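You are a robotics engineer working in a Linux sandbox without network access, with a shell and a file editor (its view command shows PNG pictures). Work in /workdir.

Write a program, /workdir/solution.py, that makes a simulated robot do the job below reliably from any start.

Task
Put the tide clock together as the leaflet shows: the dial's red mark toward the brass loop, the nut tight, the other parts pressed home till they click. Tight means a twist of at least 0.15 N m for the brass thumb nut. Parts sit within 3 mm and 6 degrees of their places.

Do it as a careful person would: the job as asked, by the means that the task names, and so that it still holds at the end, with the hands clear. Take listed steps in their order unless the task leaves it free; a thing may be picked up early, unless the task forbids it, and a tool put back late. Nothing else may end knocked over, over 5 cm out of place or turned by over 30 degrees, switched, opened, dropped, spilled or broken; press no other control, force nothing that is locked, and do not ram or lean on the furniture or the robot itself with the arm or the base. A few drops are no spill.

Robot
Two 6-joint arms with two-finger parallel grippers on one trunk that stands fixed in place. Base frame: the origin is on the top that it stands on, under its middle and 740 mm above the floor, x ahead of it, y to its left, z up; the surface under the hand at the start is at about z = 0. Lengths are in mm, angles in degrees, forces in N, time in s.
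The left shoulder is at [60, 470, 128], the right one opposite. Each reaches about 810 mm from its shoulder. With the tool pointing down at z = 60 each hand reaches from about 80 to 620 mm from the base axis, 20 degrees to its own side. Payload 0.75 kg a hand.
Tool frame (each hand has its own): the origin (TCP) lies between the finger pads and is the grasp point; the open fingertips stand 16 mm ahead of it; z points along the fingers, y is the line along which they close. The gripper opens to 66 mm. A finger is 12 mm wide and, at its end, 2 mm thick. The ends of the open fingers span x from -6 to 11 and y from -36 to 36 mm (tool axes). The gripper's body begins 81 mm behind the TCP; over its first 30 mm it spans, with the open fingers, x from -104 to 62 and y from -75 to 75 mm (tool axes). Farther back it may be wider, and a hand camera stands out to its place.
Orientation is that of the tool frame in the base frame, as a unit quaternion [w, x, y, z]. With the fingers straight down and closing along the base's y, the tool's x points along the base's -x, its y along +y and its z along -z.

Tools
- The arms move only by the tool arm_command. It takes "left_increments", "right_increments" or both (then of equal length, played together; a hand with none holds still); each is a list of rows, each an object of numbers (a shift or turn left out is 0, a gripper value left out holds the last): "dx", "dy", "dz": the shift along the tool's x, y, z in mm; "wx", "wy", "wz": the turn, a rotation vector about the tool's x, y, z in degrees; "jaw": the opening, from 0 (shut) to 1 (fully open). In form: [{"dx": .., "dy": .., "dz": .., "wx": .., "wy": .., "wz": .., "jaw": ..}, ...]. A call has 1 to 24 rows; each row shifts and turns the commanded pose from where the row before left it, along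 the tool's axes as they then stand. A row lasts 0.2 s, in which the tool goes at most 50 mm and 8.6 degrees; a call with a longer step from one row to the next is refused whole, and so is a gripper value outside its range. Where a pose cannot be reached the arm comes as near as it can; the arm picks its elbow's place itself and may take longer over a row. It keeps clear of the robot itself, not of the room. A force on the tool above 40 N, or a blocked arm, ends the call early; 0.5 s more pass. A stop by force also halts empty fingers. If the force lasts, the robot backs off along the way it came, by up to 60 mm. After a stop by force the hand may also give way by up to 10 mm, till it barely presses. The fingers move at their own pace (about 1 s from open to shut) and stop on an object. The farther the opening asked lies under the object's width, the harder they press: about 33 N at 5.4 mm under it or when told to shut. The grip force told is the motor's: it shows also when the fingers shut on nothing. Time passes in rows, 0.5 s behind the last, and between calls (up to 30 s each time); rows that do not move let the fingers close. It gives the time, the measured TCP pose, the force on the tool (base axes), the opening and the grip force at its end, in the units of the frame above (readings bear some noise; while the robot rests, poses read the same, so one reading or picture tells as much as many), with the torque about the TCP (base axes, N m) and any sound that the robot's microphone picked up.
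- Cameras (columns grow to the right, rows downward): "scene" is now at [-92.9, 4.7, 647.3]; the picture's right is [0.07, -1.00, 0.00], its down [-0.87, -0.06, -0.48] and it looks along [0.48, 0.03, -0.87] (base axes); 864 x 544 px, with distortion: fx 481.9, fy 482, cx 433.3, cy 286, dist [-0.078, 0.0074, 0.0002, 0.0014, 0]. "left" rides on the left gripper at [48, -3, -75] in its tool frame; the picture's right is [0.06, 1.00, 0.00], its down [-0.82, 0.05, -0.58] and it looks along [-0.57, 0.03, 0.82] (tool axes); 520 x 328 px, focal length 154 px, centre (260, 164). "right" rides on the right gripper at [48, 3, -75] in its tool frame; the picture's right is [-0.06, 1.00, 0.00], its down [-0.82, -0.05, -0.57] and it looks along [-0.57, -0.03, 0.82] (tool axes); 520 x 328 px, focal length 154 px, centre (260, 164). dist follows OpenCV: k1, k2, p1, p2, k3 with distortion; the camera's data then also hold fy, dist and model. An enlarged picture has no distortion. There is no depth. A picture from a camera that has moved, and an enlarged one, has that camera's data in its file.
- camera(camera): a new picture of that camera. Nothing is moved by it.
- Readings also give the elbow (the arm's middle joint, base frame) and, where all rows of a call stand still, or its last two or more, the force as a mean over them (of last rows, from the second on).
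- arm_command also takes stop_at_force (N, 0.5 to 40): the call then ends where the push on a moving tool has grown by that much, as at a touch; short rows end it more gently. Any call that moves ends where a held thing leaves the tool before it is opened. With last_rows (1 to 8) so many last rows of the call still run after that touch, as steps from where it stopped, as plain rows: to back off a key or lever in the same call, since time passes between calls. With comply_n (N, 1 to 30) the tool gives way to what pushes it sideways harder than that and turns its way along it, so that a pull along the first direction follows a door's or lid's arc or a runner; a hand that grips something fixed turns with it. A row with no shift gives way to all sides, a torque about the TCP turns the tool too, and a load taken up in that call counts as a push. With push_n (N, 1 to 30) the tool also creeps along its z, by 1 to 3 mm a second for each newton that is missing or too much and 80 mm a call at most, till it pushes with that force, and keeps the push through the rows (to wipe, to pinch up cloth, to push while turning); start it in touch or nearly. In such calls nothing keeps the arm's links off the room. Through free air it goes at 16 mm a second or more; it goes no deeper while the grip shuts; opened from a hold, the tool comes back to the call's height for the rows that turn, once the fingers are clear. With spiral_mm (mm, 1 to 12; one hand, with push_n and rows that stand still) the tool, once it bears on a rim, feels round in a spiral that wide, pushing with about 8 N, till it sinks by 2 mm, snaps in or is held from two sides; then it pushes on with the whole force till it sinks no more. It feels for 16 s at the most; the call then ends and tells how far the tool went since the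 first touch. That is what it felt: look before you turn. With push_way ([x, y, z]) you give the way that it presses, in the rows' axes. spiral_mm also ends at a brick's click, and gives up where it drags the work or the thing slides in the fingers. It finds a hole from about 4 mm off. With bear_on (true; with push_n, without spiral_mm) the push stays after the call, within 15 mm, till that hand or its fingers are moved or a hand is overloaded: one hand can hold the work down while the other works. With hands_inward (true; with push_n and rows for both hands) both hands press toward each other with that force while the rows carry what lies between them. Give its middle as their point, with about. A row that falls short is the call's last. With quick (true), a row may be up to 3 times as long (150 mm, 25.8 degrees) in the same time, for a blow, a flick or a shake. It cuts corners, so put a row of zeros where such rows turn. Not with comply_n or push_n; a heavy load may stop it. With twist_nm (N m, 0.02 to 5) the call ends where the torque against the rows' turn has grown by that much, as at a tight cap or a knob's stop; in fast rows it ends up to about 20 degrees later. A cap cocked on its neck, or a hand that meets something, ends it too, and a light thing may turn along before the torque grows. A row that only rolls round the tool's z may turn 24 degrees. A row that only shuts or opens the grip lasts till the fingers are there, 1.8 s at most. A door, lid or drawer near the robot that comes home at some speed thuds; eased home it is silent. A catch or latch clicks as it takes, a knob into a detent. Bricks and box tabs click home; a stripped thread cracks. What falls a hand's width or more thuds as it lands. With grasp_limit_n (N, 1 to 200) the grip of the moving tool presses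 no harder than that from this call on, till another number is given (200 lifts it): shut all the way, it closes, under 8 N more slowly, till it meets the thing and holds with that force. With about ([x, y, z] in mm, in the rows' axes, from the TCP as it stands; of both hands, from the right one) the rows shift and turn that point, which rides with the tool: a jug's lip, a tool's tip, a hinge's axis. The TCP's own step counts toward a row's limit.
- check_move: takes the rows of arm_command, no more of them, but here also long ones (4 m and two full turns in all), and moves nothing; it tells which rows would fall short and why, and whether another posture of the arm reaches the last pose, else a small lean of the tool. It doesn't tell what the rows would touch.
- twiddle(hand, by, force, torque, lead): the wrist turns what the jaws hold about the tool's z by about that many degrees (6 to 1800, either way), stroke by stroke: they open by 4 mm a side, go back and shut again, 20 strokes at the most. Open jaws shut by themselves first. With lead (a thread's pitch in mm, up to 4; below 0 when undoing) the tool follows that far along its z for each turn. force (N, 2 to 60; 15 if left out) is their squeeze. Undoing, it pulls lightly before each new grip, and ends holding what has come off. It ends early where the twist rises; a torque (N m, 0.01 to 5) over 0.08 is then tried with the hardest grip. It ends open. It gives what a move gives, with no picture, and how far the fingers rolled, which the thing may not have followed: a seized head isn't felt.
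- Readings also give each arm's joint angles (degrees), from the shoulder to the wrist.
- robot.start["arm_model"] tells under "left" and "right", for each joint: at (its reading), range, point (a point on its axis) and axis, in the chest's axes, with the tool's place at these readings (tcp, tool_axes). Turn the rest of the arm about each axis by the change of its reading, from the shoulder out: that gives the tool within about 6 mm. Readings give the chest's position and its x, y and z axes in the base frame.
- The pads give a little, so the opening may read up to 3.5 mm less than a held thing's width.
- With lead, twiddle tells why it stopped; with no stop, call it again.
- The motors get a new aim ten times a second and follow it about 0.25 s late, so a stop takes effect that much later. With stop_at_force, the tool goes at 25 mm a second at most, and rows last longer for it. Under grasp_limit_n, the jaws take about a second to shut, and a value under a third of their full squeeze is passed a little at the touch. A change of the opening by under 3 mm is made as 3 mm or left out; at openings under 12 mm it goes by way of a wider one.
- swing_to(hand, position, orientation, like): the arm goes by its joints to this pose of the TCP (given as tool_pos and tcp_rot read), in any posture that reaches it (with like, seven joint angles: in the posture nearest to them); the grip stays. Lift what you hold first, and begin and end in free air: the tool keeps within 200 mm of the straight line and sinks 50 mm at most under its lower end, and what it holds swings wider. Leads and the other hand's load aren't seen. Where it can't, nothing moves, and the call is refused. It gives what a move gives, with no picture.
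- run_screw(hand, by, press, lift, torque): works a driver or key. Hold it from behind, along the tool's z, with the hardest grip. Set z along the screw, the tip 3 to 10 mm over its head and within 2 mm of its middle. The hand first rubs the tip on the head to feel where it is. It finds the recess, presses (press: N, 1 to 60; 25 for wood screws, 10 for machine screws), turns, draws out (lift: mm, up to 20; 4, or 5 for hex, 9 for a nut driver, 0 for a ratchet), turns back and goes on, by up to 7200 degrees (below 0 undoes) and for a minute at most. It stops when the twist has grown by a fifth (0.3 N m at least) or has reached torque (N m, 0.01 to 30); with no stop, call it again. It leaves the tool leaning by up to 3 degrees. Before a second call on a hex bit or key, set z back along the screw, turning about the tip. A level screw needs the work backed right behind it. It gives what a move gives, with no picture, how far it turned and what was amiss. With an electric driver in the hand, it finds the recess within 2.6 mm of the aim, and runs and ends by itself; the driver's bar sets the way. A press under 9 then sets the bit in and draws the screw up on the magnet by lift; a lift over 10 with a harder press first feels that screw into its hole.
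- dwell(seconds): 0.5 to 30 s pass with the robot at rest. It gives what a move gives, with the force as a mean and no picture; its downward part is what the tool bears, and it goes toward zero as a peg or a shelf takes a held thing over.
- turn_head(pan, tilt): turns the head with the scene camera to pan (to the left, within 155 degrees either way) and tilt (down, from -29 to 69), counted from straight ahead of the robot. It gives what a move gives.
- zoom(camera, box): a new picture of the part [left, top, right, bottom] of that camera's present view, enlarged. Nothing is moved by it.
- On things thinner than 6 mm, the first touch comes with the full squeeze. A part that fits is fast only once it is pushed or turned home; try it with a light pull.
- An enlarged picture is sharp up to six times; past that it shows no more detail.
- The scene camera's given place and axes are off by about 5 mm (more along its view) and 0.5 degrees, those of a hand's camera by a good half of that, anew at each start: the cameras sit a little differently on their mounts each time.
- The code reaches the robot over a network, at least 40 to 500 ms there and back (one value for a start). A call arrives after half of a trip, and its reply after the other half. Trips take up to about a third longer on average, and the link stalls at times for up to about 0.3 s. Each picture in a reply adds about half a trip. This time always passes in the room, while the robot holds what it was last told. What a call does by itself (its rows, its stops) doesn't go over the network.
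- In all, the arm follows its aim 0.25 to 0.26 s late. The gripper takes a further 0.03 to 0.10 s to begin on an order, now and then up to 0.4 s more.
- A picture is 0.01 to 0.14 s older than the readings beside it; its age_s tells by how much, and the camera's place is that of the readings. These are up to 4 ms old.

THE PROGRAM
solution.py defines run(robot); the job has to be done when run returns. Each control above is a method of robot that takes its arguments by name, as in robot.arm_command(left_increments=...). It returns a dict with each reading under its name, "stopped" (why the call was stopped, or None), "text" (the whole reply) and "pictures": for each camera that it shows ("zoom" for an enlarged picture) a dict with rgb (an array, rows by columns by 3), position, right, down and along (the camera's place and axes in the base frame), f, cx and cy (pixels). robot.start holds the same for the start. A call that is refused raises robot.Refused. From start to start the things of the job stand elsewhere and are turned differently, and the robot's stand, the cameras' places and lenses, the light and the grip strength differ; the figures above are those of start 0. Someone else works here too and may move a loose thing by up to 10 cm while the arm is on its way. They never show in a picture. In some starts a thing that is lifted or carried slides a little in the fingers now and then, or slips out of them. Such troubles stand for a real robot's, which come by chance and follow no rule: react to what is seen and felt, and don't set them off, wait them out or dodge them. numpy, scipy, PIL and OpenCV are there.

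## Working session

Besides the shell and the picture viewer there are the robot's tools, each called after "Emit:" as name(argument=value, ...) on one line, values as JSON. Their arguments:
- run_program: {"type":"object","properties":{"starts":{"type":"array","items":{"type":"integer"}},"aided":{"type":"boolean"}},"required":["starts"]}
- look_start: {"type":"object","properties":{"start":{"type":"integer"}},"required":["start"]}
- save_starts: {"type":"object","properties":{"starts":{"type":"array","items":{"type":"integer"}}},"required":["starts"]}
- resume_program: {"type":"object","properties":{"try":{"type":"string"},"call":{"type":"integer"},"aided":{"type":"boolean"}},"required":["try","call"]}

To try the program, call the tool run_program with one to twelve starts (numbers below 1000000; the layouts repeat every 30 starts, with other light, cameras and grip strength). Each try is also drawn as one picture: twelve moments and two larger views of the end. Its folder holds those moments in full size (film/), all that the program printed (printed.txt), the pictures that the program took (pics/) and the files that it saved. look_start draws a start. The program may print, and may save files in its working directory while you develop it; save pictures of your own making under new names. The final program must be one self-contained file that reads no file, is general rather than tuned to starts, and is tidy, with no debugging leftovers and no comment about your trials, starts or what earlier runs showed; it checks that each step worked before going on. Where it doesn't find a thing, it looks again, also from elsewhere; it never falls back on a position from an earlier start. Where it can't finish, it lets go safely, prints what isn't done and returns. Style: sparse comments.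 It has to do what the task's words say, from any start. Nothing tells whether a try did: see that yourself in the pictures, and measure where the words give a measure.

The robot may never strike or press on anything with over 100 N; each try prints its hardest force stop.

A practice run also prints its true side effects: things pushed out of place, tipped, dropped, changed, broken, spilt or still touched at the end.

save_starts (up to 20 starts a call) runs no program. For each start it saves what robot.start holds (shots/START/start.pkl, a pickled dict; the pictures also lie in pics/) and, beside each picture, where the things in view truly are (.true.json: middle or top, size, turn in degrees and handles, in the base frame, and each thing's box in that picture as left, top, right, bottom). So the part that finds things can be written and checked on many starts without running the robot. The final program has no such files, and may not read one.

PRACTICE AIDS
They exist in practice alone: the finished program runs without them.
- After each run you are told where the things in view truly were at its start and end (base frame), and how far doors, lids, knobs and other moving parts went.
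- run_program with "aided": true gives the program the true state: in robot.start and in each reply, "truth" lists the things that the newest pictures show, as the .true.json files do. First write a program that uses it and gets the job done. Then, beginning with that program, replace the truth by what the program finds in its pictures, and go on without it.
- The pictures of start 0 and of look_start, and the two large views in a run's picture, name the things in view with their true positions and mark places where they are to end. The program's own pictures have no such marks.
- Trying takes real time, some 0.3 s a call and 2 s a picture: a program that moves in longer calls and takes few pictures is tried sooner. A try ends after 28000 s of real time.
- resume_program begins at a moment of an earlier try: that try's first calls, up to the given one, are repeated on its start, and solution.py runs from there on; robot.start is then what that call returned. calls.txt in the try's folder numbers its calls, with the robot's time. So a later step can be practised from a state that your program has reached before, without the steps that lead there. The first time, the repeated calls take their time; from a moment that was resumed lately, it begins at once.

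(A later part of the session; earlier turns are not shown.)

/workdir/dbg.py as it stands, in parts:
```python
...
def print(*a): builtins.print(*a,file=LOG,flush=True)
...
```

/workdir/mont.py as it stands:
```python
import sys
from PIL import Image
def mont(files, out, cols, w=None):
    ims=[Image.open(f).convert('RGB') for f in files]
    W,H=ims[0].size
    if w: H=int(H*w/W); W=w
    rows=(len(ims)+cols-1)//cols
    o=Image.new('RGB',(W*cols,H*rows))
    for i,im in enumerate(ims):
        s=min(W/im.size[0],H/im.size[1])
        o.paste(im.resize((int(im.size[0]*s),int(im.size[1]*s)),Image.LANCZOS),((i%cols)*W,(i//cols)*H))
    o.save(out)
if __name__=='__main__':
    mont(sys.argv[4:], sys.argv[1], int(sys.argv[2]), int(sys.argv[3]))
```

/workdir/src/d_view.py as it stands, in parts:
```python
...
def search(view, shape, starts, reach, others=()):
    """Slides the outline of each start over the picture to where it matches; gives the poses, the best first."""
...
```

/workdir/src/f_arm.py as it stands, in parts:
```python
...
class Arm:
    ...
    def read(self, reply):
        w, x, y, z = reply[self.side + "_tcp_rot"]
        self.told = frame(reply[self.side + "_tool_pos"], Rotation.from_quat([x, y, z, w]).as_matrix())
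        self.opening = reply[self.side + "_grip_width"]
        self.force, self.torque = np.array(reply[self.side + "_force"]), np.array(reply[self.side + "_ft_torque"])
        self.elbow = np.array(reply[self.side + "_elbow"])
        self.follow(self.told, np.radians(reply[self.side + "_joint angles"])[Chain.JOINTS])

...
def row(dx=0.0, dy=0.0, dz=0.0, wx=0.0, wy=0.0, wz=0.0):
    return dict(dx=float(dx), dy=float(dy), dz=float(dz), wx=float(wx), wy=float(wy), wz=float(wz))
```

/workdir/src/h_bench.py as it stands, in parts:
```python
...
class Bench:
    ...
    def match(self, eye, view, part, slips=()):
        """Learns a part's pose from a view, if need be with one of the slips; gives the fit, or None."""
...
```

```bash
cd /workdir && grep -n -E "=====|INJECTED|^[a-z]|DONE|FINAL|## (bring|screw|fasten)" runs/033_start44/log.txt | cut -c1-150 | head -50; sed -n '/## screw/,/DONE nut/p' runs/033_start44/log.txt | grep -v "      step" | awk '/roll/{printf "%s:%s ", $5,$7; next} {print ""; print}' | cut -c1-600 | grep -v '^$' | grep -v -E "## (release|take_nut|stroke)"
```

```text
26:===== cell
32:  ## bring cell call 27 t 6
51:cell: INJECTED drop at [348. 126.  78.]
58:  ## bring cell call 61 t 63
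80:cell: INJECTED drop at [321. 156.  86.]
87:  ## bring cell call 93 t 100
93:cell: the cell isn't where it was
100:  ## bring cell call 107 t 116
146:  DONE cell miss [0.28 0.01 0.04 0.41] call 158 t 179 real 220
147:===== movement
153:  ## bring movement call 161 t 179
165:movement: INJECTED drop at [336.  -1.  77.]
174:  ## bring movement call 184 t 208
224:  DONE movement miss [ 0.98  0.02  0.02 -0.03] call 239 t 280 real 335
225:===== dial
232:  ## bring dial call 242 t 280
247:dial: INJECTED drop at [345. 352.  77.]
255:  ## bring dial call 267 t 309
323:  DONE dial miss [ 0.92  0.02  0.05 -0.09] call 335 t 394 real 459
324:===== nut
331:  ## bring nut call 338 t 394
344:nut: INJECTED drop at [388.  15.  68.]
369:  ## bring nut call 371 t 427
412:  ## screw left call 413 t 484
543:  DONE nut miss [0. 0. 0. 0.] call 541 t 640 real 759
544:===== hand
551:  ## bring hand call 544 t 640
610:  DONE hand miss [0.5  0.02 0.02 0.2 ] call 607 t 730 real 852
611:===== rim
618:  ## bring rim call 610 t 730
643:rim: INJECTED drop at [ 414. -107.   88.]
651:  ## bring rim call 646 t 772
739:  DONE rim miss [ 0.16 -0.04  0.07  0.  ] call 746 t 907 real 1046
741:  FINAL cell True [0.29 0.01 0.04 0.42]
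742:  FINAL movement True [ 0.42 -0.03  0.12  0.01]
743:  FINAL dial True [ 1.15  0.18  0.06 -5.53]
744:  FINAL nut True [0.01 0.   0.   0.  ]
745:  FINAL hand True [0.43 0.02 0.02 0.16]
746:  FINAL rim True [ 0.16 -0.04  0.07  0.  ]
747:  FINAL calls 746 t 907 real 1046
  ## screw left call 413 t 484
159:0.032 
-170:-0.048 -167:0.018 -162:0.020 
    look 135 left dial sup 0.95 mark 1.00 n 142 chi 14 [0.1 0.3 0.1 | -0.0 0.0 -5.7] at [391.4  17.   29. ] -96.6 tilt 0   TRUE [395.  15.  29.] -96.0 0
    look 136 left case sup 0.93 mark 0.97 n 76 chi 16 [0.0 0.2 0.0 | 0.0 -0.0 2.9] at [390.9  17.8   0.1] -91.2 tilt 0   TRUE [395.  15.   0.] -91.0 0
    look 137 left nut sup 0.79 mark 0.79 n 100 chi 5 [0.1 -0.5 0.3 | -0.0 -0.0 0.0] at [391.1  17.6  47.8] -91.3 tilt 0   TRUE [395.  16.  48.] -43.0 0
    grasp nut 26.8 [-0.5 1.1 -0.9 | 1.0 0.7 -0.1]
159:0.061 
-170:-0.040 -167:0.041 -163:0.060 
    look 138 left dial sup 0.95 mark 1.00 n 113 chi 13 [-3.3 3.0 0.3 | -0.0 -0.1 -1.1] at [388.1  20.   29.2] -97.6 tilt 0   TRUE [392.  18.  29.] -97.0 0
    look 139 left case sup 0.91 mark 0.96 n 53 chi 1 [-0.0 0.1 0.0 | 0.0 -0.0 -0.4] at [387.8  20.5   0. ] -92.3 tilt 0   TRUE [391.  19.   0.] -92.0 0
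    look 140 left nut sup 0.84 mark 0.84 n 97 chi 4 [-0.1 -0.5 -0.1 | -0.0 -0.0 0.0] at [387.8  20.5  46.6] -92.2 tilt 0   TRUE [391.  18.  46.] -3.0 0
    grasp nut 26.5 [0.4 -0.6 -1.1 | 0.3 0.0 0.0]
159:0.030 
-170:-0.022 -167:0.020 -163:0.029 
    look 141 left dial sup 0.96 mark 1.00 n 140 chi 1 [-0.4 0.3 0.2 | -0.1 0.0 0.0] at [387.8  20.1  29.1] -97.6 tilt 0   TRUE [392.  18.  29.] -97.0 0
    look 142 left case sup 0.93 mark 0.97 n 67 chi 0 [-0.0 0.1 0.0 | 0.0 -0.0 0.0] at [387.4  20.8   0.1] -92.2 tilt 0   TRUE [391.  19.   0.] -92.0 0
    look 143 left nut sup 0.88 mark 0.88 n 97 chi 6 [-0.1 -0.4 -0.1 | -0.1 0.0 0.0] at [387.3  20.8  45.4] -92.2 tilt 0   TRUE [391.  18.  45.] 37.0 0
    grasp nut 26.3 [-0.1 0.6 -0.3 | 0.2 0.3 -0.2]
159:0.079 
-169:-0.041 -166:0.020 -162:0.050 
    look 144 left dial sup 0.95 mark 1.00 n 132 chi 0 [-0.1 0.1 -0.0 | -0.0 0.0 -0.1] at [387.8  20.2  28.9] -97.7 tilt 0   TRUE [392.  18.  29.] -98.0 0
    look 145 left case sup 0.91 mark 0.96 n 54 chi 0 [-0.0 0.1 -0.0 | 0.0 -0.0 -0.1] at [387.3  20.9  -0. ] -92.3 tilt 0   TRUE [391.  19.   0.] -92.0 0
    look 146 left nut sup 0.89 mark 0.89 n 97 chi 5 [-0.1 -0.5 -0.1 | -0.1 -0.0 0.0] at [387.3  20.8  44.2] -92.3 tilt 0   TRUE [391.  19.  44.] 78.0 0
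    grasp nut 26.9 [0.5 -1.0 -0.3 | -0.3 -0.4 -0.2]
159:0.036 
-170:-0.059 -167:0.089 -163:0.029 
    look 147 left dial sup 0.96 mark 1.00 n 137 chi 1 [0.3 0.2 0.2 | -0.0 -0.0 0.1] at [388.1  20.3  29.2] -97.5 tilt 0   TRUE [392.  18.  29.] -98.0 0
    look 148 left case sup 0.91 mark 0.97 n 57 chi 0 [0.0 0.1 0.0 | 0.0 -0.0 0.0] at [387.6  21.    0.1] -92.2 tilt 0   TRUE [391.  19.   0.] -92.0 0
    look 149 left nut sup 0.77 mark 0.77 n 96 chi 3 [-0.0 -0.3 -0.2 | -0.1 -0.1 0.0] at [387.6  21.1  43. ] -92.2 tilt 0   TRUE [391.  19.  43.] 119.0 0
    grasp nut 26.4 [0.1 -0.7 0.9 | -0.1 0.1 0.0]
159:0.070 
-169:-0.030 -167:0.051 -163:0.041 
    look 150 left dial sup 0.95 mark 1.00 n 129 chi 0 [-0.2 -0.2 0.2 | -0.0 0.0 -0.1] at [387.8  20.2  29.2] -97.7 tilt 0   TRUE [392.  18.  29.] -98.0 0
    look 151 left case sup 0.91 mark 0.96 n 53 chi 0 [-0.0 0.1 0.0 | 0.0 -0.0 -0.1] at [387.3  20.9   0.1] -92.3 tilt 0   TRUE [391.  19.   0.] -92.0 0
    look 152 left nut sup 0.73 mark 0.73 n 96 chi 4 [-0.1 -0.4 0.0 | -0.1 0.0 0.0] at [387.4  20.9  42. ] -92.3 tilt 0   TRUE [391.  19.  42.] 162.0 0
    grasp nut 26.6 [0.2 0.3 0.3 | 0.0 -0.1 0.2]
-86:0.068 -76:0.077 -66:0.029 -56:0.040 -46:0.062 -36:0.049 -26:0.031 -16:0.094 -6:0.073 4:0.047 14:0.079 24:0.076 34:0.065 44:0.055 54:0.049 64:0.079 74:0.010 84:0.070 94:0.049 104:0.070 114:0.051 124:0.130 134:0.250 138:0.311 
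  ## withdraw left case call 531 t 628
    look 153 left dial sup 0.98 mark 1.00 n 160 chi 1 [0.4 0.3 0.2 | 0.0 -0.0 -0.2] at [388.2  20.5  29.2] -97.8 tilt 0   TRUE [392.  18.  29.] -98.0 0
    look 154 left case sup 1.00 mark -1.00 n 64 chi 0 [-0.0 -0.0 0.0 | -0.0 0.0 0.0] at [387.7  21.1   0. ] -92.4 tilt 0   TRUE [391.  19.   0.] -92.0 0
    look 155 left case sup 1.00 mark -1.00 n 64 chi 0 [-0.0 0.0 -0.0 | 0.0 0.0 -0.0] at [387.7  21.2   0. ] -92.4 tilt 0   TRUE [391.  19.   0.] -92.0 0
  ## locate case call 540 t 640
    look 156 scene dial sup 1.00 mark 1.00 n 145 chi 1 [-0.2 -0.1 0.0 | 0.0 -0.0 0.1] at [388.   20.4  29. ] -97.7 tilt 0   TRUE [392.  18.  29.] -98.0 0
    look 157 scene case sup 0.91 mark 0.89 n 79 chi 1 [0.0 -0.0 -0.0 | 0.0 -0.0 0.1] at [387.6  21.1   0. ] -92.2 tilt 0   TRUE [391.  19.   0.] -92.0 0
  DONE nut miss [0. 0. 0. 0.] call 541 t 640 real 759
```

```bash
cd /workdir && python3 mont.py v/a.png 3 520 runs/033_start49/L080.jpg runs/033_start49/L081.jpg runs/033_start49/L082.jpg runs/033_start49/L088.jpg runs/033_start49/L089.jpg runs/033_start49/L090.jpg; ls runs/033_start49/pics | head -5; ls runs/033_start49/pics | wc -l; du -sh runs; df -h . | tail -1
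```

```text
000_left.json
000_left.png
000_right.json
000_right.png
000_scene.json
990
4.5G	runs
/dev/vda        252G  6.2G   76G   8% /
```

View /workdir/v/a.png

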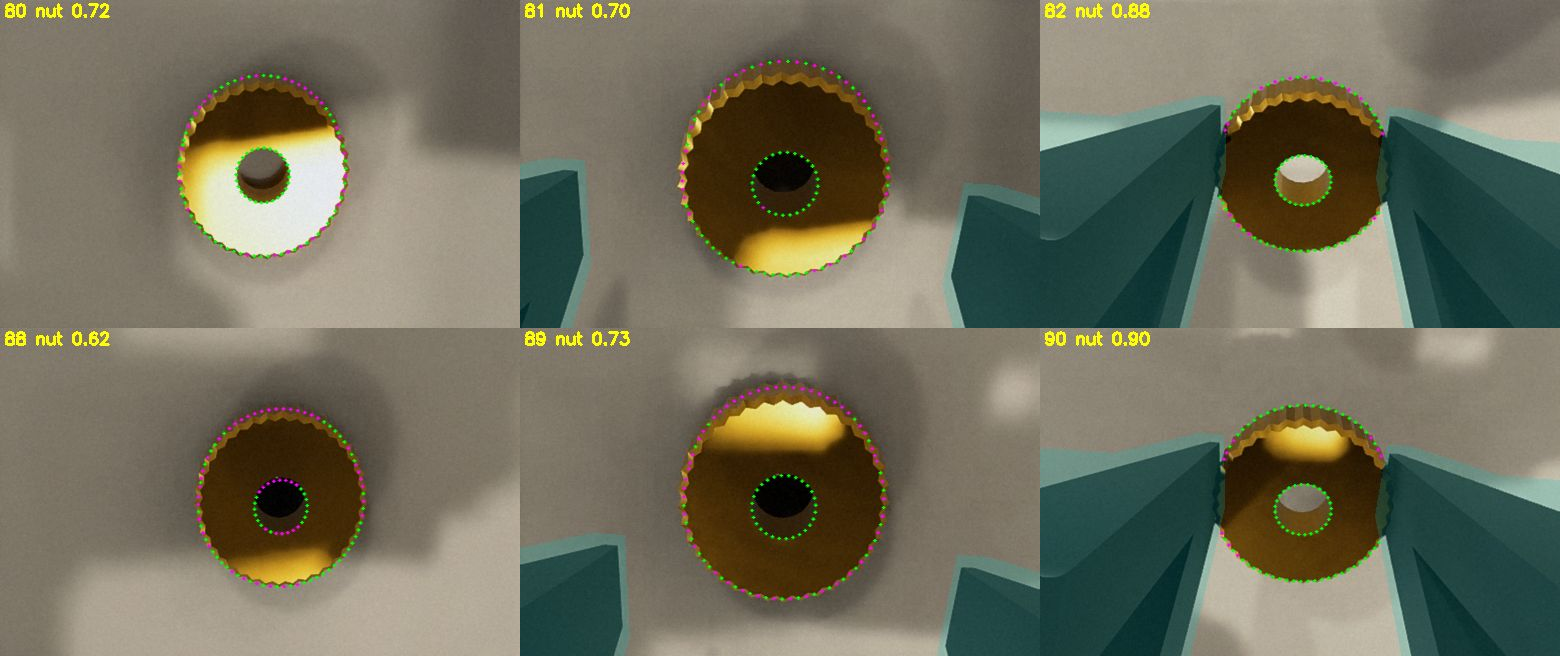

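```bash
cd /workdir && cat > st.py <<'EOF'
import glob,re,sys,collections
C=collections.defaultdict(list)
for f in sorted(glob.glob('runs/0[2-9]*/log.txt')+glob.glob('runs/0[23]*/printed.txt')):
    L=open(f).read().split('\n')
    for i,l in enumerate(L):
        m=re.match(r'(\w+): (INJECTED drop at (.*)|stopped in row.*left the tool|the \w+ has slipped out)',l)
        if m:
            p=m.group(1); t=None
            for k in L[i+1:i+120]:
                mm=re.search(r'look \d+ \w+ '+p+r' .*TRUE \[(.*)\] (\S+) ?(\S*)',k)
                if mm: t=mm.groups(); break
            ph=[x for x in L[:i] if '##' in x][-1].split()[1]
            kind='inj' if 'INJ' in l else 'REAL'
            C[p].append((kind,t and t[2],t and t[0].split()[2]))
            if kind=='REAL': print(f,ph,l[:70],t)
for p in C: print(p,[(k[0],t,z) for k,t,z in C[p]])
EOF
python3 st.py; grep -n -E "=====|INJECTED|^[a-z]|DONE|FINAL|## (bring|screw|fasten|press)" runs/033_start33/log.txt | cut -c1-150 | head -80
```

```text
runs/027_start10/printed.txt approach cell: stopped in row 4 (left hand): the held thing left the tool; the  (' 154. -102.   -2.', '-53.0', '119')
runs/027_start3/printed.txt pick cell: stopped in row 1 (left hand): the held thing left the tool; the  ('385.  97.  10.', '-76.0', '124')
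runs/028_start10/printed.txt approach rim: stopped in row 6 (right hand): the held thing left the tool; the  (' 409. -162.    0.', '-87.0', '0')
runs/029_start15/printed.txt approach movement: stopped in row 4 (left hand): the held thing left the tool;  ('139. 209.   0.', '-74.0', '0')
runs/029_start2/printed.txt approach cell: stopped in row 1 (left hand): the held thing left the tool; the  ('350. 123.  17.', '65.0', '96')
runs/031_start0/printed.txt pick dial: stopped in row 6 (left hand): the held thing left the tool; the  ('375. 296.   0.', '-119.0', '0')
runs/031_start0/printed.txt approach hand: stopped in row 9 (right hand): the held thing left the tool; the ('174. -44.  -2.', '-168.0', '90')
runs/031_start4/printed.txt approach movement: stopped in row 7 (left hand): the held thing left the tool;  ('358. 286.   0.', '94.0', '0')
runs/031_start9/printed.txt pick movement: stopped in row 6 (left hand): the held thing left the tool;  ('254. 357.   0.', '-90.0', '0')
runs/033_start33/log.txt approach dial: stopped in row 11 (left hand): the held thing left the tool; the ('367. 255.   0.', '-40.0', '0')
runs/033_start38/log.txt approach movement: stopped in row 4 (left hand): the held thing left the tool;  ('323. 211.  11.', '-86.0', '11')
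runs/033_start42/log.txt approach movement: stopped in row 6 (left hand): the held thing left the tool;  ('155. 155.   0.', '83.0', '0')
runs/033_start42/log.txt approach nut: stopped in row 8 (left hand): the held thing left the tool; the c ('300. 211.   0.', '3.0', '0')
runs/033_start42/log.txt approach rim: stopped in row 5 (right hand): the held thing left the tool; the  (' 386. -159.    0.', '-114.0', '0')
runs/033_start45/log.txt approach nut: stopped in row 4 (left hand): the held thing left the tool; the c ('136. 115.   0.', '-39.0', '0')
runs/033_start48/log.txt pick movement: stopped in row 6 (left hand): the held thing left the tool;  ('190. 173.   0.', '-79.0', '0')
runs/033_start48/log.txt approach movement: stopped in row 5 (left hand): the held thing left the tool;  ('279. 225.   0.', '-95.0', '0')
runs/033_start48/log.txt approach movement: stopped in row 5 (left hand): the held thing left the tool;  ('354.  82.  12.', '176.0', '0')
cell [('R', '119', '-2.'), ('R', '124', '10.'), ('R', '96', '17.'), ('i', '117', '-2.'), ('i', '175', '0.'), ('i', '65', '-2.'), ('i', '14', '-1.'), ('i', '3', '0.'), ('i', '20', '-2.'), ('i', '24', '-2.'), ('i', '176', '0.'), ('i', '52', '8.'), ('i', '64', '9.'), ('i', '84', '10.')]
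rim [('R', '0', '0.'), ('i', '0', '0.'), ('i', '21', '-7.'), ('i', '16', '-1.'), ('i', '21', '0.'), ('i', '21', '-4.'), ('i', '21', '-9.'), ('i', '21', '-9.'), ('i', '21', '-10.'), ('i', '0', '0.'), ('i', '0', '0.'), ('i', '0', '0.'), ('i', '0', '0.'), ('R', '0', '0.'), ('i', '0', '0.'), ('i', '8', '23.'), ('i', '15', '-6.')]
movement [('R', '0', '0.'), ('R', '0', '0.'), ('R', '0', '0.'), ('i', '0', '0.'), ('i', '0', '0.'), ('i', '132', '-8.'), ('i', '0', '18.'), ('i', '12', '11.'), ('i', '11', '11.'), ('R', '11', '11.'), ('i', '9', '11.'), ('i', '9', '11.'), ('i', '0', '12.'), ('i', '0', '0.'), ('R', '0', '0.'), ('i', '0', '0.'), ('i', '0', '0.'), ('i', '0', '0.'), ('R', '0', '0.'), ('i', '0', '0.'), ('i', '0', '0.'), ('R', '0', '0.'), ('R', '0', '12.'), ('i', '0', '0.')]
dial [('R', '0', '0.'), ('i', '19', '-3.'), ('i', '0', '0.'), ('R', '0', '0.'), ('i', '0', '0.'), ('i', '0', '0.'), ('i', '13', '25.'), ('i', '0', '0.'), ('i', '18', '-10.'), ('i', '0', '0.'), ('i', '0', '0.'), ('i', '18', '-6.')]
hand [('R', '90', '-2.'), ('i', '0', '0.'), ('i', '0', '0.'), ('i', '0', '0.'), ('i', '90', '-6.'), ('i', '0', '0.'), ('i', '0', '0.')]
nut [('i', '21', '31.'), ('i', '0', '0.'), ('R', '0', '0.'), ('i', '0', '32.'), ('R', '0', '0.'), ('i', '0', '0.'), ('i', '180', '32.'), ('i', '0', '0.'), ('i', '180', '0.')]
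26:===== cell
32:  ## bring cell call 27 t 7
76:  DONE cell miss [0.16 0.01 0.01 0.22] call 80 t 103 real 139
77:===== movement
83:  ## bring movement call 83 t 103
95:movement: INJECTED drop at [332.  87.  71.]
574:  ## bring movement call 274 t 460
584:movement: the movement isn't where it was
1082:  ## bring movement call 463 t 858
1429:  ## bring movement call 614 t 1152
1434:movement: the movement isn't where it was
1917:  ## bring movement call 796 t 1505
1953:  ## bring movement call 838 t 1571
1988:  ## bring movement call 874 t 1632
2038:  DONE movement miss [ 0.18 -0.    0.03  0.22] call 929 t 1710 real 2593
2039:===== dial
2046:  ## bring dial call 932 t 1710
2061:dial: INJECTED drop at [376. 394.  75.]
2069:  ## bring dial call 957 t 1743
2086:dial: stopped in row 11 (left hand): the held thing left the tool; the commanded pose is now the measured one
2094:  ## bring dial call 985 t 1786
2117:dial: INJECTED drop at [364. 259.  76.]
2125:  ## bring dial call 1018 t 1830
2188:  DONE dial miss [ 0.12 -0.01  0.04 -0.03] call 1081 t 1917 real 2778
2189:===== nut
2196:  ## bring nut call 1084 t 1917
2233:  ## screw left call 1120 t 1969
2344:  DONE nut miss [ 0. -0.  0.  0.] call 1228 t 2115 real 2986
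2345:===== hand
2352:  ## bring hand call 1231 t 2115
2368:hand: INJECTED drop at [246. -57.  68.]
2379:  ## bring hand call 1259 t 2154
2395:hand: the fingers don't get round the hand
2399:  ## bring hand call 1280 t 2192
2414:hand: the fingers don't get round the hand
2418:  ## bring hand call 1300 t 2223
2430:hand: the fingers don't get round the hand
2434:  ## bring hand call 1317 t 2250
2450:hand: the fingers don't get round the hand
2454:  ## bring hand call 1337 t 2282
2467:hand: the fingers don't get round the hand
2471:  ## bring hand call 1354 t 2309
2488:hand: the fingers don't get round the hand
2492:  ## bring hand call 1375 t 2341
2525:hand: the fingers don't get round the hand
2529:  ## bring hand call 1407 t 2390
2545:hand: the fingers don't get round the hand
2549:  ## bring hand call 1428 t 2422
2617:  DONE hand miss [ 0.29 -0.02  0.01 -1.05] call 1493 t 2512 real 3296
2618:===== rim
2625:  ## bring rim call 1496 t 2512
2638:rim: INJECTED drop at [341.  59.  84.]
2646:  ## bring rim call 1521 t 2546
2663:rim: INJECTED drop at [334.  89.  86.]
2676:  ## bring rim call 1556 t 2587
2697:rim: INJECTED drop at [332.  76.  94.]
2710:  ## bring rim call 1592 t 2633
2733:rim: INJECTED drop at [340.  70. 104.]
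2746:  ## bring rim call 1631 t 2685
2770:rim: INJECTED drop at [337.  53. 125.]
2783:  ## bring rim call 1669 t 2733
2807:rim: INJECTED drop at [335.  48. 123.]
2820:  ## bring rim call 1708 t 2782
2869:  ## press rim call 1758 t 2856
2897:  DONE rim miss [ 0.08 -0.06  0.02  0.  ] call 1796 t 2918 real 3688
2899:  FINAL cell True [0.16 0.01 0.01 0.22]
2900:  FINAL movement True [0.16 0.08 0.06 0.16]
2901:  FINAL dial True [ 0.24  0.18  0.05 -0.03]
2902:  FINAL nut True [0. 0. 0. 0.]
2903:  FINAL hand True [ 0.32 -0.02  0.01 -1.02]
2904:  FINAL rim True [ 0.08 -0.06  0.02  0.  ]
2905:  FINAL calls 1796 t 2918 real 3688
```

```bash
cd /workdir && awk 'NR>=95 && NR<=600' runs/033_start33/log.txt | awk '!/BAD/ || NR<40' | cut -c1-190 | head -90
```

```text
movement: INJECTED drop at [332.  87.  71.]
  ## locate movement call 102 t 135
  ## survey scene  movement call 103 t 135
    look 39 scene movement sup 0.31 mark 0.00 n 106 chi 5 [-0.9 -5.3 2.9 | 3.9 -2.7 2.0] at [ 230.  -389.5    2.9] 2.0 tilt 5 probe BAD TRUE [308.  99.  -8.] 143.0 132
    look 40 scene movement sup 0.32 mark -1.00 n 76 chi 4 [1.0 1.2 -1.1 | 8.2 6.0 -3.6] at [ 201.  -375.3   25.7] -11.2 tilt 98 probe BAD TRUE [308.  99.  -8.] 143.0 132
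    look 41 scene movement sup 0.34 mark 0.00 n 101 chi 0 [-0.9 -0.2 -0.1 | 1.4 1.4 -2.1] at [ 217.5 -392.    30.9] -140.8 tilt 131 probe BAD TRUE [308.  99.  -8.] 143.0 132
    look 42 scene movement sup 0.23 mark 0.07 n 103 chi 15 [-4.1 4.8 -3.9 | 6.7 16.4 2.4] at [535.   79.6  -3.9] 34.0 tilt 18 probe BAD TRUE [308.  99.  -8.] 143.0 132
    look 43 scene movement sup 0.27 mark 0.36 n 106 chi 7 [-2.8 -0.1 -2.3 | -4.1 12.6 -3.3] at [554.3  94.2  24.4] -49.6 tilt 79 probe BAD TRUE [308.  99.  -8.] 143.0 132
    look 44 scene movement sup 0.26 mark 0.00 n 99 chi 7 [-0.1 6.4 0.3 | -1.7 -6.2 -4.6] at [522.7  68.6  31.4] -87.8 tilt 139 probe BAD TRUE [308.  99.  -8.] 143.0 132
    look 45 scene movement sup 0.32 mark 0.00 n 106 chi 1 [0.9 0.5 -0.1 | 3.5 -2.5 1.9] at [ 231.4 -391.5   -0.1] 1.9 tilt 4 probe BAD TRUE [308.  99.  -8.] 143.0 132
    look 46 scene movement sup 0.33 mark 0.43 n 85 chi 1 [0.6 0.3 -0.8 | 1.9 -3.4 2.6] at [ 200.2 -376.4   26. ] 6.0 tilt 92 probe BAD TRUE [308.  99.  -8.] 143.0 132
    look 47 scene movement sup 0.35 mark 0.00 n 101 chi 0 [-0.5 0.2 -0.2 | 1.3 1.5 -1.7] at [ 217.8 -391.8   30.9] -139.9 tilt 131 probe BAD TRUE [308.  99.  -8.] 143.0 132
    look 48 scene movement sup 0.16 mark 0.39 n 105 chi 1 [-1.8 0.3 -1.2 | 2.4 2.5 1.5] at [ 230.2 -322.6   -1.2] 37.0 tilt 3 probe BAD TRUE [308.  99.  -8.] 143.0 132
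    look 49 scene movement sup 0.20 mark 0.32 n 103 chi 0 [0.5 0.3 0.4 | 0.5 2.2 -1.6] at [ 224.7 -328.1   27.2] -89.8 tilt 88 probe BAD TRUE [308.  99.  -8.] 143.0 132
    look 50 scene movement sup 0.33 mark 0.00 n 101 chi 14 [2.7 -4.8 4.6 | -11.3 12.0 -3.5] at [ 226.1 -379.    35.7] -89.9 tilt 127 probe BAD TRUE [308.  99.  -8.] 143.0 132
    look 51 scene movement sup 0.10 mark 0.15 n 105 chi 3 [-2.7 -0.2 -1.5 | 1.1 5.9 -4.1] at [ 179.7 -322.9   -1.5] 19.6 tilt 6 probe BAD TRUE [308.  99.  -8.] 143.0 132
    look 52 scene movement sup 0.21 mark 0.32 n 104 chi 2 [0.4 -0.9 0.9 | 1.7 1.8 -4.8] at [ 224.7 -327.6   27.6] -90.4 tilt 88 probe BAD TRUE [308.  99.  -8.] 143.0 132
    look 53 scene movement sup 0.18 mark 0.00 n 100 chi 2 [-1.5 -1.6 0.1 | -0.5 5.9 0.7] at [ 183.3 -334.1   31.2] -128.1 tilt 129 probe BAD TRUE [308.  99.  -8.] 143.0 132
    look 54 scene movement sup 0.20 mark 0.00 n 105 chi 3 [-0.2 -2.1 -0.3 | -7.6 6.1 0.5] at [324.6 108.8  11.9] 87.3 tilt 10 probe BAD TRUE [308.  99.  -8.] 143.0 132
    look 55 scene movement sup 0.24 mark 0.07 n 92 chi 0 [-1.1 0.4 -0.5 | 1.8 0.9 0.1] at [360.7 110.4  37.6] -17.8 tilt 91 probe BAD TRUE [308.  99.  -8.] 143.0 132
    look 56 scene movement sup 0.46 mark 0.60 n 93 chi 1 [1.1 0.6 0.9 | 2.6 -0.0 -1.5] at [317.  113.8  43.4] -32.9 tilt 135 probe BAD TRUE [308.  99.  -8.] 143.0 132
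    look 57 scene movement sup 0.28 mark 0.25 n 93 chi 10 [-1.8 -4.0 -3.7 | -10.2 -7.6 4.8] at [275.9  80.   35.7] 64.0 tilt 36 probe BAD TRUE [308.  99.  -8.] 143.0 132
    look 58 scene movement sup 0.27 mark 0.33 n 52 chi 0 [-1.1 -0.2 -0.4 | 0.3 0.8 0.1] at [262.1  80.9  37.8] 111.2 tilt 91 probe BAD TRUE [308.  99.  -8.] 143.0 132
    look 59 scene movement sup 0.41 mark 0.04 n 95 chi 15 [8.1 2.3 4.4 | -5.7 9.7 -2.0] at [301.   80.6  46.9] -76.6 tilt 123 probe BAD TRUE [308.  99.  -8.] 143.0 132
    look 60 scene movement sup 0.33 mark 0.11 n 103 chi 1 [-0.0 -0.6 -1.1 | 2.7 1.1 -1.7] at [281.7  93.9  33.7] 34.6 tilt 32 probe BAD TRUE [308.  99.  -8.] 143.0 132
    look 61 scene movement sup 0.23 mark 0.43 n 60 chi 3 [-1.6 2.1 -1.3 | 4.8 -5.8 1.6] at [268.5 112.6  36.9] 67.7 tilt 87 probe BAD TRUE [308.  99.  -8.] 143.0 132
    look 62 scene movement sup 0.31 mark 0.00 n 90 chi 6 [-0.4 -5.4 -1.7 | 4.2 5.9 3.1] at [304.5 104.9  40.8] -84.4 tilt 128 probe BAD TRUE [308.  99.  -8.] 143.0 132
    look 63 scene movement sup 0.24 mark 0.00 n 103 chi 5 [0.0 -0.7 3.0 | -4.7 -5.0 -4.9] at [283.1 104.9  41.1] 69.6 tilt 28 probe BAD TRUE [308.  99.  -8.] 143.0 132
    look 64 scene movement sup 0.19 mark 0.30 n 97 chi 1 [0.4 -0.8 0.5 | 4.8 3.4 -1.2] at [311.5 108.9  38.6] -51.2 tilt 91 probe BAD TRUE [308.  99.  -8.] 143.0 132
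    look 65 scene movement sup 0.33 mark 0.00 n 90 chi 6 [-0.4 -5.9 -1.8 | 4.3 6.4 2.3] at [304.5 105.   40.7] -85.6 tilt 128 probe BAD TRUE [308.  99.  -8.] 143.0 132
    look 66 scene movement sup 0.13 mark 0.04 n 104 chi 4 [-4.7 -2.1 -2.0 | -0.5 1.0 -2.1] at [320.1  37.   36.4] 2.1 tilt 36 probe BAD TRUE [308.  99.  -8.] 143.0 132
    look 67 scene movement sup 0.25 mark 0.29 n 67 chi 2 [0.8 -2.9 0.7 | -6.2 0.0 -0.4] at [325.1  37.5  38.8] 104.2 tilt 92 probe BAD TRUE [308.  99.  -8.] 143.0 132
    look 68 scene movement sup 0.25 mark 0.00 n 72 chi 31 [-9.6 5.1 -5.7 | 17.1 10.7 5.6] at [291.5  35.2  36.8] -122.3 tilt 119 probe BAD TRUE [308.  99.  -8.] 143.0 132
    look 69 scene movement sup 0.24 mark 0.18 n 104 chi 5 [4.8 1.7 2.9 | 4.0 -3.2 0.5] at [336.5  90.5  29.1] 74.9 tilt 27 probe BAD TRUE [308.  99.  -8.] 143.0 132
    look 70 scene movement sup 0.20 mark 0.00 n 64 chi 1 [1.3 -0.7 1.2 | -2.7 4.5 -0.3] at [315.6  26.8  39.4] 152.4 tilt 95 probe BAD TRUE [308.  99.  -8.] 143.0 132
    look 71 scene movement sup 0.38 mark 0.04 n 101 chi 7 [4.4 0.5 2.1 | -8.0 5.0 -3.1] at [344.4  88.5  44.6] -68.2 tilt 126 probe BAD TRUE [308.  99.  -8.] 143.0 132
    look 72 scene movement sup 0.27 mark 0.07 n 105 chi 7 [-0.4 -2.4 -1.1 | -13.3 6.4 1.4] at [321.6 107.3  16.5] 88.2 tilt 15 probe BAD TRUE [308.  99.  -8.] 143.0 132
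    look 73 scene movement sup 0.19 mark 0.11 n 95 chi 7 [-0.9 -4.5 -1.6 | -10.3 -3.7 -3.7] at [307.9 114.   36.6] -27.7 tilt 84 probe BAD TRUE [308.  99.  -8.] 143.0 132
    look 74 scene movement sup 0.39 mark 0.29 n 88 chi 1 [-0.3 -0.3 -1.4 | 0.3 -3.3 0.9] at [316.8 113.6  41.1] -21.0 tilt 135 probe BAD TRUE [308.  99.  -8.] 143.0 132
  ## survey scene  movement call 131 t 192
  ## survey scene  movement call 159 t 250
  ## survey left  movement call 189 t 310
    look 291 left movement sup 0.62 mark -1.00 n 24 chi 1 [1.6 -0.6 1.8 | 1.4 0.4 -1.8] at [307.7  57.   42.1] 73.7 tilt 35 probe  TRUE [308.  99.  -8.] 143.0 132
    look 299 left movement sup 0.67 mark -1.00 n 30 chi 1 [-0.0 0.2 -0.0 | -2.8 -0.6 3.3] at [300.3 114.   42.5] -98.0 tilt 134 probe  TRUE [308.  99.  -8.] 143.0 132
    look 303 left movement sup 0.62 mark -1.00 n 26 chi 3 [-3.0 -2.4 -0.7 | -3.6 -0.1 2.3] at [323.5  46.7  25.5] 72.6 tilt 26 probe  TRUE [308.  99.  -8.] 143.0 132
    look 309 left movement sup 0.88 mark -1.00 n 17 chi 7 [-0.6 0.8 -0.5 | -3.4 8.0 -8.4] at [297.5 118.5  25.7] 57.0 tilt 23 probe  TRUE [308.  99.  -8.] 143.0 132
    look 311 left movement sup 0.62 mark -1.00 n 37 chi 3 [-0.9 -1.8 -0.1 | -0.1 7.5 -1.7] at [299.3 116.7  42.4] -95.3 tilt 126 probe  TRUE [308.  99.  -8.] 143.0 132
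    look 314 left movement sup 0.86 mark -1.00 n 14 chi 5 [-2.3 -0.2 -1.9 | -8.7 6.9 1.2] at [303.5 115.9  40.6] -66.9 tilt 125 probe  TRUE [308.  99.  -8.] 143.0 132
    look 317 left movement sup 0.92 mark -1.00 n 13 chi 2 [1.7 -0.2 1.1 | 4.2 -2.2 0.9] at [350.7  29.7  43.6] -165.4 tilt 130 probe  TRUE [308.  99.  -8.] 143.0 132
    look 321 left movement sup 0.83 mark -1.00 n 12 chi 5 [-0.7 -0.9 -0.4 | 2.7 5.5 -7.6] at [306.7 110.2  17.2] 55.6 tilt 6 probe  TRUE [308.  99.  -8.] 143.0 132
  ## survey left  movement call 217 t 359
    look 368 left movement sup 0.81 mark -1.00 n 32 chi 1 [-2.1 0.8 1.5 | -1.1 -1.9 -0.2] at [319.9 121.5  44. ] -27.5 tilt 133 probe  TRUE [308.  99.  -8.] 143.0 132
    look 374 left movement sup 1.00 mark -1.00 n 16 chi 0 [-0.8 0.2 -0.1 | -0.3 -0.4 0.6] at [288.8  81.8  42.4] 173.2 tilt 133 probe  TRUE [308.  99.  -8.] 143.0 132
    look 387 left movement sup 0.64 mark -1.00 n 28 chi 2 [1.6 -0.6 1.0 | -3.4 -2.8 3.9] at [314.8 101.1  27.2] 4.3 tilt 23 probe  TRUE [308.  99.  -8.] 143.0 132
    look 392 left movement sup 0.76 mark -1.00 n 38 chi 5 [4.6 2.6 -0.0 | -5.5 6.4 1.0] at [324.4 117.2  42.4] -47.8 tilt 125 probe  TRUE [308.  99.  -8.] 143.0 132
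    look 396 left movement sup 0.63 mark -1.00 n 30 chi 2 [-2.3 0.9 -1.6 | -3.7 1.5 -1.8] at [318.9  91.5  16. ] 81.1 tilt 4 probe  TRUE [308.  99.  -8.] 143.0 132
  ## survey left  movement call 245 t 412
    look 434 left movement sup 0.80 mark -1.00 n 15 chi 28 [14.4 0.3 6.8 | -2.1 7.5 2.0] at [403.1  46.5  49.3] -125.5 tilt 130 probe  TRUE [308.  99.  -8.] 143.0 132
    look 452 left movement sup 0.92 mark -1.00 n 12 chi 5 [0.8 0.4 -0.6 | -5.5 2.5 6.5] at [280.6  89.4  41.9] -91.3 tilt 132 probe  TRUE [308.  99.  -8.] 143.0 132
    look 455 left movement sup 0.61 mark 0.18 n 36 chi 1 [-0.2 1.5 -2.2 | 1.1 1.8 -1.8] at [274.  118.8  40.2] -161.3 tilt 131 probe  TRUE [308.  99.  -8.] 143.0 132
    look 463 left movement sup 0.68 mark -1.00 n 34 chi 21 [1.5 2.6 -4.7 | 1.0 -25.0 2.6] at [312.8 114.   33.5] 47.6 tilt 81 probe  TRUE [308.  99.  -8.] 143.0 132
    look 475 left movement sup 0.62 mark -1.00 n 34 chi 36 [-3.2 1.1 -7.9 | -10.4 -23.1 12.8] at [314.5 113.1  30.3] 38.4 tilt 75 probe  TRUE [308.  99.  -8.] 143.0 132
    look 488 left movement sup 0.74 mark -1.00 n 19 chi 22 [13.0 1.0 4.6 | -2.8 8.1 0.5] at [403.5  50.2  47. ] -121.4 tilt 129 probe  TRUE [308.  99.  -8.] 143.0 132
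    look 500 left movement sup 0.61 mark 0.62 n 28 chi 1 [0.1 0.8 -1.1 | 2.1 0.3 -1.3] at [400.3  66.9  41.4] -93.8 tilt 133 probe  TRUE [308.  99.  -8.] 143.0 132
    look 507 left movement sup 0.66 mark 0.56 n 29 chi 0 [-0.1 -0.9 0.5 | 1.4 -0.3 -0.1] at [400.2  65.9  41.9] -97.1 tilt 133   TRUE [308.  99.  -8.] 143.0 132
  ## locate case call 273 t 460
    look 508 scene case sup 0.92 mark 1.00 n 365 chi 1 [0.1 -0.1 0.0 | 0.0 -0.0 -0.0] at [334.8  87.7   0. ] -80.4 tilt 0   TRUE [333.  87.   0.] -81.0 0
  ## bring movement call 274 t 460
    plan movement [400.  66.] -> [175.  22.] cost 18.4 left lean 106 twists [105, 25] span 345
    plan movement [400.  66.] -> [150.  67.] cost 18.4 left lean 106 twists [105, 20] span 297
    plan movement [400.  66.] -> [173. 112.] cost 18.5 left lean 95 twists [-91, -9] span 484
    plan movement [400.  66.] -> [150. 157.] cost 18.5 left lean 95 twists [-91, -10] span 436
    plan movement [400.  66.] -> [195. 180.] cost 18.5 left lean 95 twists [-91, -17] span 425
    plan movement [400.  66.] -> [150. 207.] cost 18.5 left lean 95 twists [-91, -20] span 382
  ## pick left movement  call 274 t 460
movement: the movement isn't where it was
  ## locate movement call 282 t 478
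  ## survey scene  movement call 283 t 478
```

```bash
cd /workdir && awk 'NR>=2368 && NR<=2416' runs/033_start33/log.txt | cut -c1-190; awk 'NR>=2549 && NR<=2580' runs/033_start33/log.txt | cut -c1-190
```

```text
hand: INJECTED drop at [246. -57.  68.]
  ## locate hand call 1255 t 2154
  ## survey scene  hand call 1256 t 2154
    look 1908 scene hand sup 0.89 mark 0.89 n 95 chi 1 [-0.5 -0.1 -0.6 | 0.4 -1.5 1.8] at [230.9 -86.2  -0.6] 156.8 tilt 2 probe  TRUE [231. -88.   0.] 156.0 0
    look 1909 scene hand sup 0.69 mark 0.69 n 96 chi 25 [1.5 1.4 -1.3 | 16.4 19.6 5.0] at [228.3 -85.8   6. ] 155.3 tilt 66 probe  TRUE [231. -88.   0.] 156.0 0
    look 1910 scene hand sup 0.86 mark 0.86 n 95 chi 35 [1.9 -1.2 -2.0 | 17.6 28.8 3.7] at [227.7 -85.4   5.4] 170.8 tilt 123 probe  TRUE [231. -88.   0.] 156.0 0
    look 1911 scene hand sup 0.69 mark 0.69 n 94 chi 4 [-0.3 0.4 -3.1 | -6.1 2.1 -2.0] at [227.2 -84.8   8.3] -12.7 tilt 174 probe  TRUE [231. -88.   0.] 156.0 0
    look 1912 scene hand sup 0.88 mark 0.88 n 94 chi 0 [0.3 -0.1 -0.6 | 0.2 -0.1 0.1] at [231.2 -86.2  -1.1] 156.9 tilt 2   TRUE [231. -88.   0.] 156.0 0
  ## locate case call 1258 t 2154
    look 1913 scene dial sup 1.00 mark 1.00 n 147 chi 1 [-0.0 0.0 0.0 | 0.0 -0.0 -0.0] at [334.1  87.9  28.9] -80.6 tilt 0   TRUE [334.  87.  29.] -81.0 0
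    look 1914 scene case sup 0.92 mark -1.00 n 72 chi 0 [0.0 -0.0 -0.0 | 0.0 0.0 0.0] at [334.   88.   -0.1] -80.6 tilt 0   TRUE [334.  87.   0.] -81.0 0
  ## bring hand call 1259 t 2154
    plan hand [231. -86.] -> [334.  88.] cost 8.2 left lean 10 twists [-2, -111] span 504
  ## pick left hand  call 1259 t 2154
    look 1915 left hand sup 0.90 mark 0.90 n 93 chi 3 [-0.6 0.3 1.1 | -0.6 0.4 -0.4] at [230.6 -85.9  -0. ] 156.5 tilt 1   TRUE [231. -88.   0.] 156.0 0
    look 1916 left hand sup 0.84 mark 0.84 n 56 chi 1 [-0.1 0.1 -0.2 | -0.1 -0.1 0.0] at [230.5 -86.   -0.3] 156.6 tilt 1   TRUE [231. -88.   0.] 156.0 0
      step 1266 l [-0.5 -0.2 -1.3 | -0.0 0.2 0.1] z 31.5 F [ 1.6 -6.2 -0.2]
      step 1267 l [0.9 1.5 -0.7 | 0.3 -0.3 0.0] z 32.0 F [ 0.1 -2.1 -1.1]
      step 1268 l [-0.3 0.7 -0.6 | 0.2 -0.1 0.0] z 32.1 F [ 1.1 -0.8  0.2]
      step 1269 l [-1.1 -0.8 2.6 | -0.4 0.1 0.1] z 32.2 F [-1.6  2.1  1.1]
      step 1270 l [-0.1 -0.5 1.7 | -0.2 -0.1 -0.0] z 31.4 F [-0.5 -0.1  2.2]
      step 1271 l [-0.1 -0.4 2.4 | -0.2 -0.1 -0.0] z 31.3 F [ 0.3 -0.6  4.7]
      step 1272 l [-0.2 0.1 2.4 | -0.1 -0.1 -0.0] z 31.2 F [-0.8  2.5  3.6]
      step 1273 l [0.8 -3.6 11.1 | -1.2 -0.4 0.2] z 30.9 F [ 0.   0.1 13.6]
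      step 1274 l [0.9 -3.8 11.2 | -1.4 0.1 0.4] z 30.9 F [ 0.8 -1.6 11.5]
      step 1275 l [0.8 -3.8 11.1 | -1.3 -0.2 0.2] z 30.9 F [ 0.   1.2 11.1]
    grasp hand 27.0 [0.8 -3.8 11.1 | -1.3 -0.2 0.2]
hand: the fingers don't get round the hand
  ## locate case call 1279 t 2192
    look 1917 scene dial sup 1.00 mark 1.00 n 147 chi 0 [0.0 0.0 0.0 | 0.0 -0.0 -0.0] at [334.1  87.9  28.9] -80.6 tilt 0   TRUE [334.  87.  29.] -81.0 0
    look 1918 scene case sup 0.92 mark -1.00 n 72 chi 0 [0.0 -0.0 -0.0 | -0.0 -0.0 0.0] at [334.   88.   -0.1] -80.6 tilt 0   TRUE [334.  87.   0.] -81.0 0
  ## bring hand call 1280 t 2192
    plan hand [231. -86.] -> [334.  88.] cost 8.2 left lean 10 twists [-1, -111] span 504
  ## pick left hand  call 1280 t 2192
    look 1919 left hand sup 0.45 mark 0.45 n 93 chi 14 [0.8 -0.5 0.1 | -0.1 -0.3 0.2] at [231.5 -86.6  -0.1] 156.7 tilt 2  BAD TRUE [231. -88.   0.] 159.0 0
    look 1920 left hand sup 0.88 mark 0.88 n 93 chi 0 [0.4 0.0 0.8 | -0.1 -0.0 2.2] at [231.  -86.1   0.6] 158.8 tilt 1   TRUE [231. -88.   0.] 159.0 0
    look 1921 left hand sup 0.75 mark 0.75 n 56 chi 1 [0.2 -0.2 -0.6 | -0.4 -0.1 -0.1] at [231.2 -86.3   0. ] 158.7 tilt 1   TRUE [231. -88.   0.] 159.0 0
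      step 1288 l [1.6 -1.2 2.4 | -0.5 -0.2 0.2] z 33.2 F [ 0.2 -0.4  1.2]
      step 1289 l [0.9 0.9 0.8 | 0.1 0.0 0.2] z 31.5 F [-0.3  1.1  3. ]
      step 1290 l [0.7 0.6 2.4 | 0.1 0.0 0.2] z 31.4 F [0.3 4.  2.9]
      step 1291 l [0.7 0.5 2.4 | 0.1 0.0 0.2] z 31.3 F [-0.9  5.4  5.3]
      step 1292 l [0.7 -0.4 2.7 | -0.1 -0.1 0.1] z 31.4 F [-1.3  3.5  4.8]
      step 1293 l [1.3 -3.6 11.1 | -1.2 -0.4 0.1] z 31.1 F [-0.7  2.6 12.2]
      step 1294 l [1.2 -3.9 11.0 | -1.3 -0.1 0.0] z 31.0 F [ 0.7  0.6 12.1]
      step 1295 l [1.2 -3.9 11.0 | -1.3 -0.1 0.4] z 31.0 F [ 1.2 -0.1 12.7]
    grasp hand 27.0 [1.2 -3.9 11.0 | -1.3 -0.1 0.4]
hand: the fingers don't get round the hand
  ## locate case call 1299 t 2223
    look 1922 scene dial sup 1.00 mark 1.00 n 147 chi 0 [0.0 0.0 0.0 | 0.0 -0.0 -0.0] at [334.1  87.9  28.9] -80.6 tilt 0   TRUE [334.  87.  29.] -81.0 0
  ## bring hand call 1428 t 2422
    plan hand [233. -87.] -> [334.  88.] cost 10.0 left lean 18 twists [79, -34] span 438
    plan hand [233. -87.] -> [142.   8.] cost 7.6 right lean 10 twists [31, 8] span 536
  ## pick left hand  call 1428 t 2422
    look 1950 left hand sup 0.84 mark 0.84 n 93 chi 19 [1.0 -0.3 -0.1 | 0.5 -0.2 0.4] at [233.7 -87.6   0.3] 167.2 tilt 2   TRUE [233. -88.   0.] 168.0 0
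    look 1951 left hand sup 0.85 mark 0.85 n 67 chi 10 [-0.5 0.2 0.2 | 0.3 0.1 0.1] at [232.4 -87.1   0.7] 167.1 tilt 1   TRUE [233. -88.   0.] 168.0 0
      step 1435 l [-0.3 2.6 -4.0 | 0.9 0.2 -0.2] z 30.1 F [-1.   2.7 -1.7]
      step 1436 l [1.1 -0.8 0.3 | -0.0 -0.1 0.1] z 34.4 F [-0.9  1.3 -1.9]
      step 1437 l [0.5 -1.4 0.9 | -0.1 0.1 -0.0] z 35.0 F [0.3 0.3 0. ]
      step 1438 l [-0.2 0.5 0.9 | 0.3 0.3 -0.1] z 35.0 F [-1.5  4.6 -0.5]
      step 1439 l [0.3 -0.8 1.8 | 0.1 0.2 -0.1] z 34.3 F [-1.8  4.6 -0.2]
      step 1440 l [0.0 -0.5 1.8 | 0.1 0.3 -0.1] z 33.6 F [-1.8  4.4 -0.4]
      step 1441 l [0.3 -0.5 1.2 | 0.2 0.4 0.0] z 32.3 F [-0.7  3.1  0.4]
      step 1442 l [1.0 -0.1 0.9 | 0.5 0.1 -0.1] z 30.7 F [-1.7  5.1 -0.7]
      step 1443 l [-0.8 -0.5 1.2 | 0.5 0.7 -0.0] z 29.3 F [-2.   5.7  0.1]
      step 1444 l [-0.3 -0.1 -1.3 | 0.8 0.7 -0.1] z 25.6 F [-2.7  6.5 -0.5]
      step 1445 l [2.0 0.0 1.6 | 1.1 -0.1 -0.1] z 24.7 F [-2.9  5.2  0.8]
      step 1446 l [0.2 -0.7 1.7 | 0.9 0.5 -0.0] z 24.0 F [-1.6  5.9  0.1]
      step 1447 l [0.5 -1.6 2.8 | 0.7 0.4 -0.0] z 24.2 F [-0.7  1.   0.1]
      step 1448 l [0.5 -1.7 2.3 | 0.7 0.4 -0.0] z 24.0 F [ 1. -2.  0.]
      step 1449 l [0.1 -0.8 1.9 | 1.1 0.6 -0.1] z 23.4 F [-2.4  3.6  2.8]
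      step 1450 l [-0.0 -0.8 2.2 | 1.2 0.7 -0.2] z 23.3 F [-1.7  4.3  2.7]
      step 1451 l [0.1 -1.0 2.1 | 1.3 0.7 -0.3] z 23.2 F [-3.   7.1  3.6]
      step 1452 l [0.2 -1.3 2.1 | 1.2 0.8 -0.1] z 23.2 F [-0.4  0.8  3.7]
      step 1453 l [0.2 -0.7 2.0 | 1.3 0.8 -0.3] z 23.1 F [-2.4  3.6  3.6]
      step 1454 l [1.5 -1.4 2.1 | 0.3 0.0 -0.2] z 23.2 F [ 3.  -4.7  3. ]
      step 1455 l [0.6 -1.1 2.0 | 0.6 0.5 0.4] z 23.1 F [ 1.7 -0.1  4.3]
      step 1456 l [0.7 -1.1 1.8 | 0.6 0.4 0.3] z 22.9 F [ 2.5 -3.9  6.6]
      step 1457 l [0.6 -1.0 1.8 | 0.6 0.4 0.3] z 22.9 F [ 1.7 -3.9  8.2]
      step 1458 l [0.5 -1.0 1.8 | 0.5 0.3 0.3] z 22.9 F [ 2.2 -4.7  8. ]
    grasp hand 13.9 [1.8 0.2 1.2 | 0.8 0.1 0.3]
    look 1952 left hand sup 0.91 mark 0.91 n 35 chi 2 [0.2 0.3 -0.3 | 1.2 -0.6 0.5] at [232.7 -84.4   6.4] 167.7 tilt 3   TRUE [233. -86.   5.] 168.0 1
```

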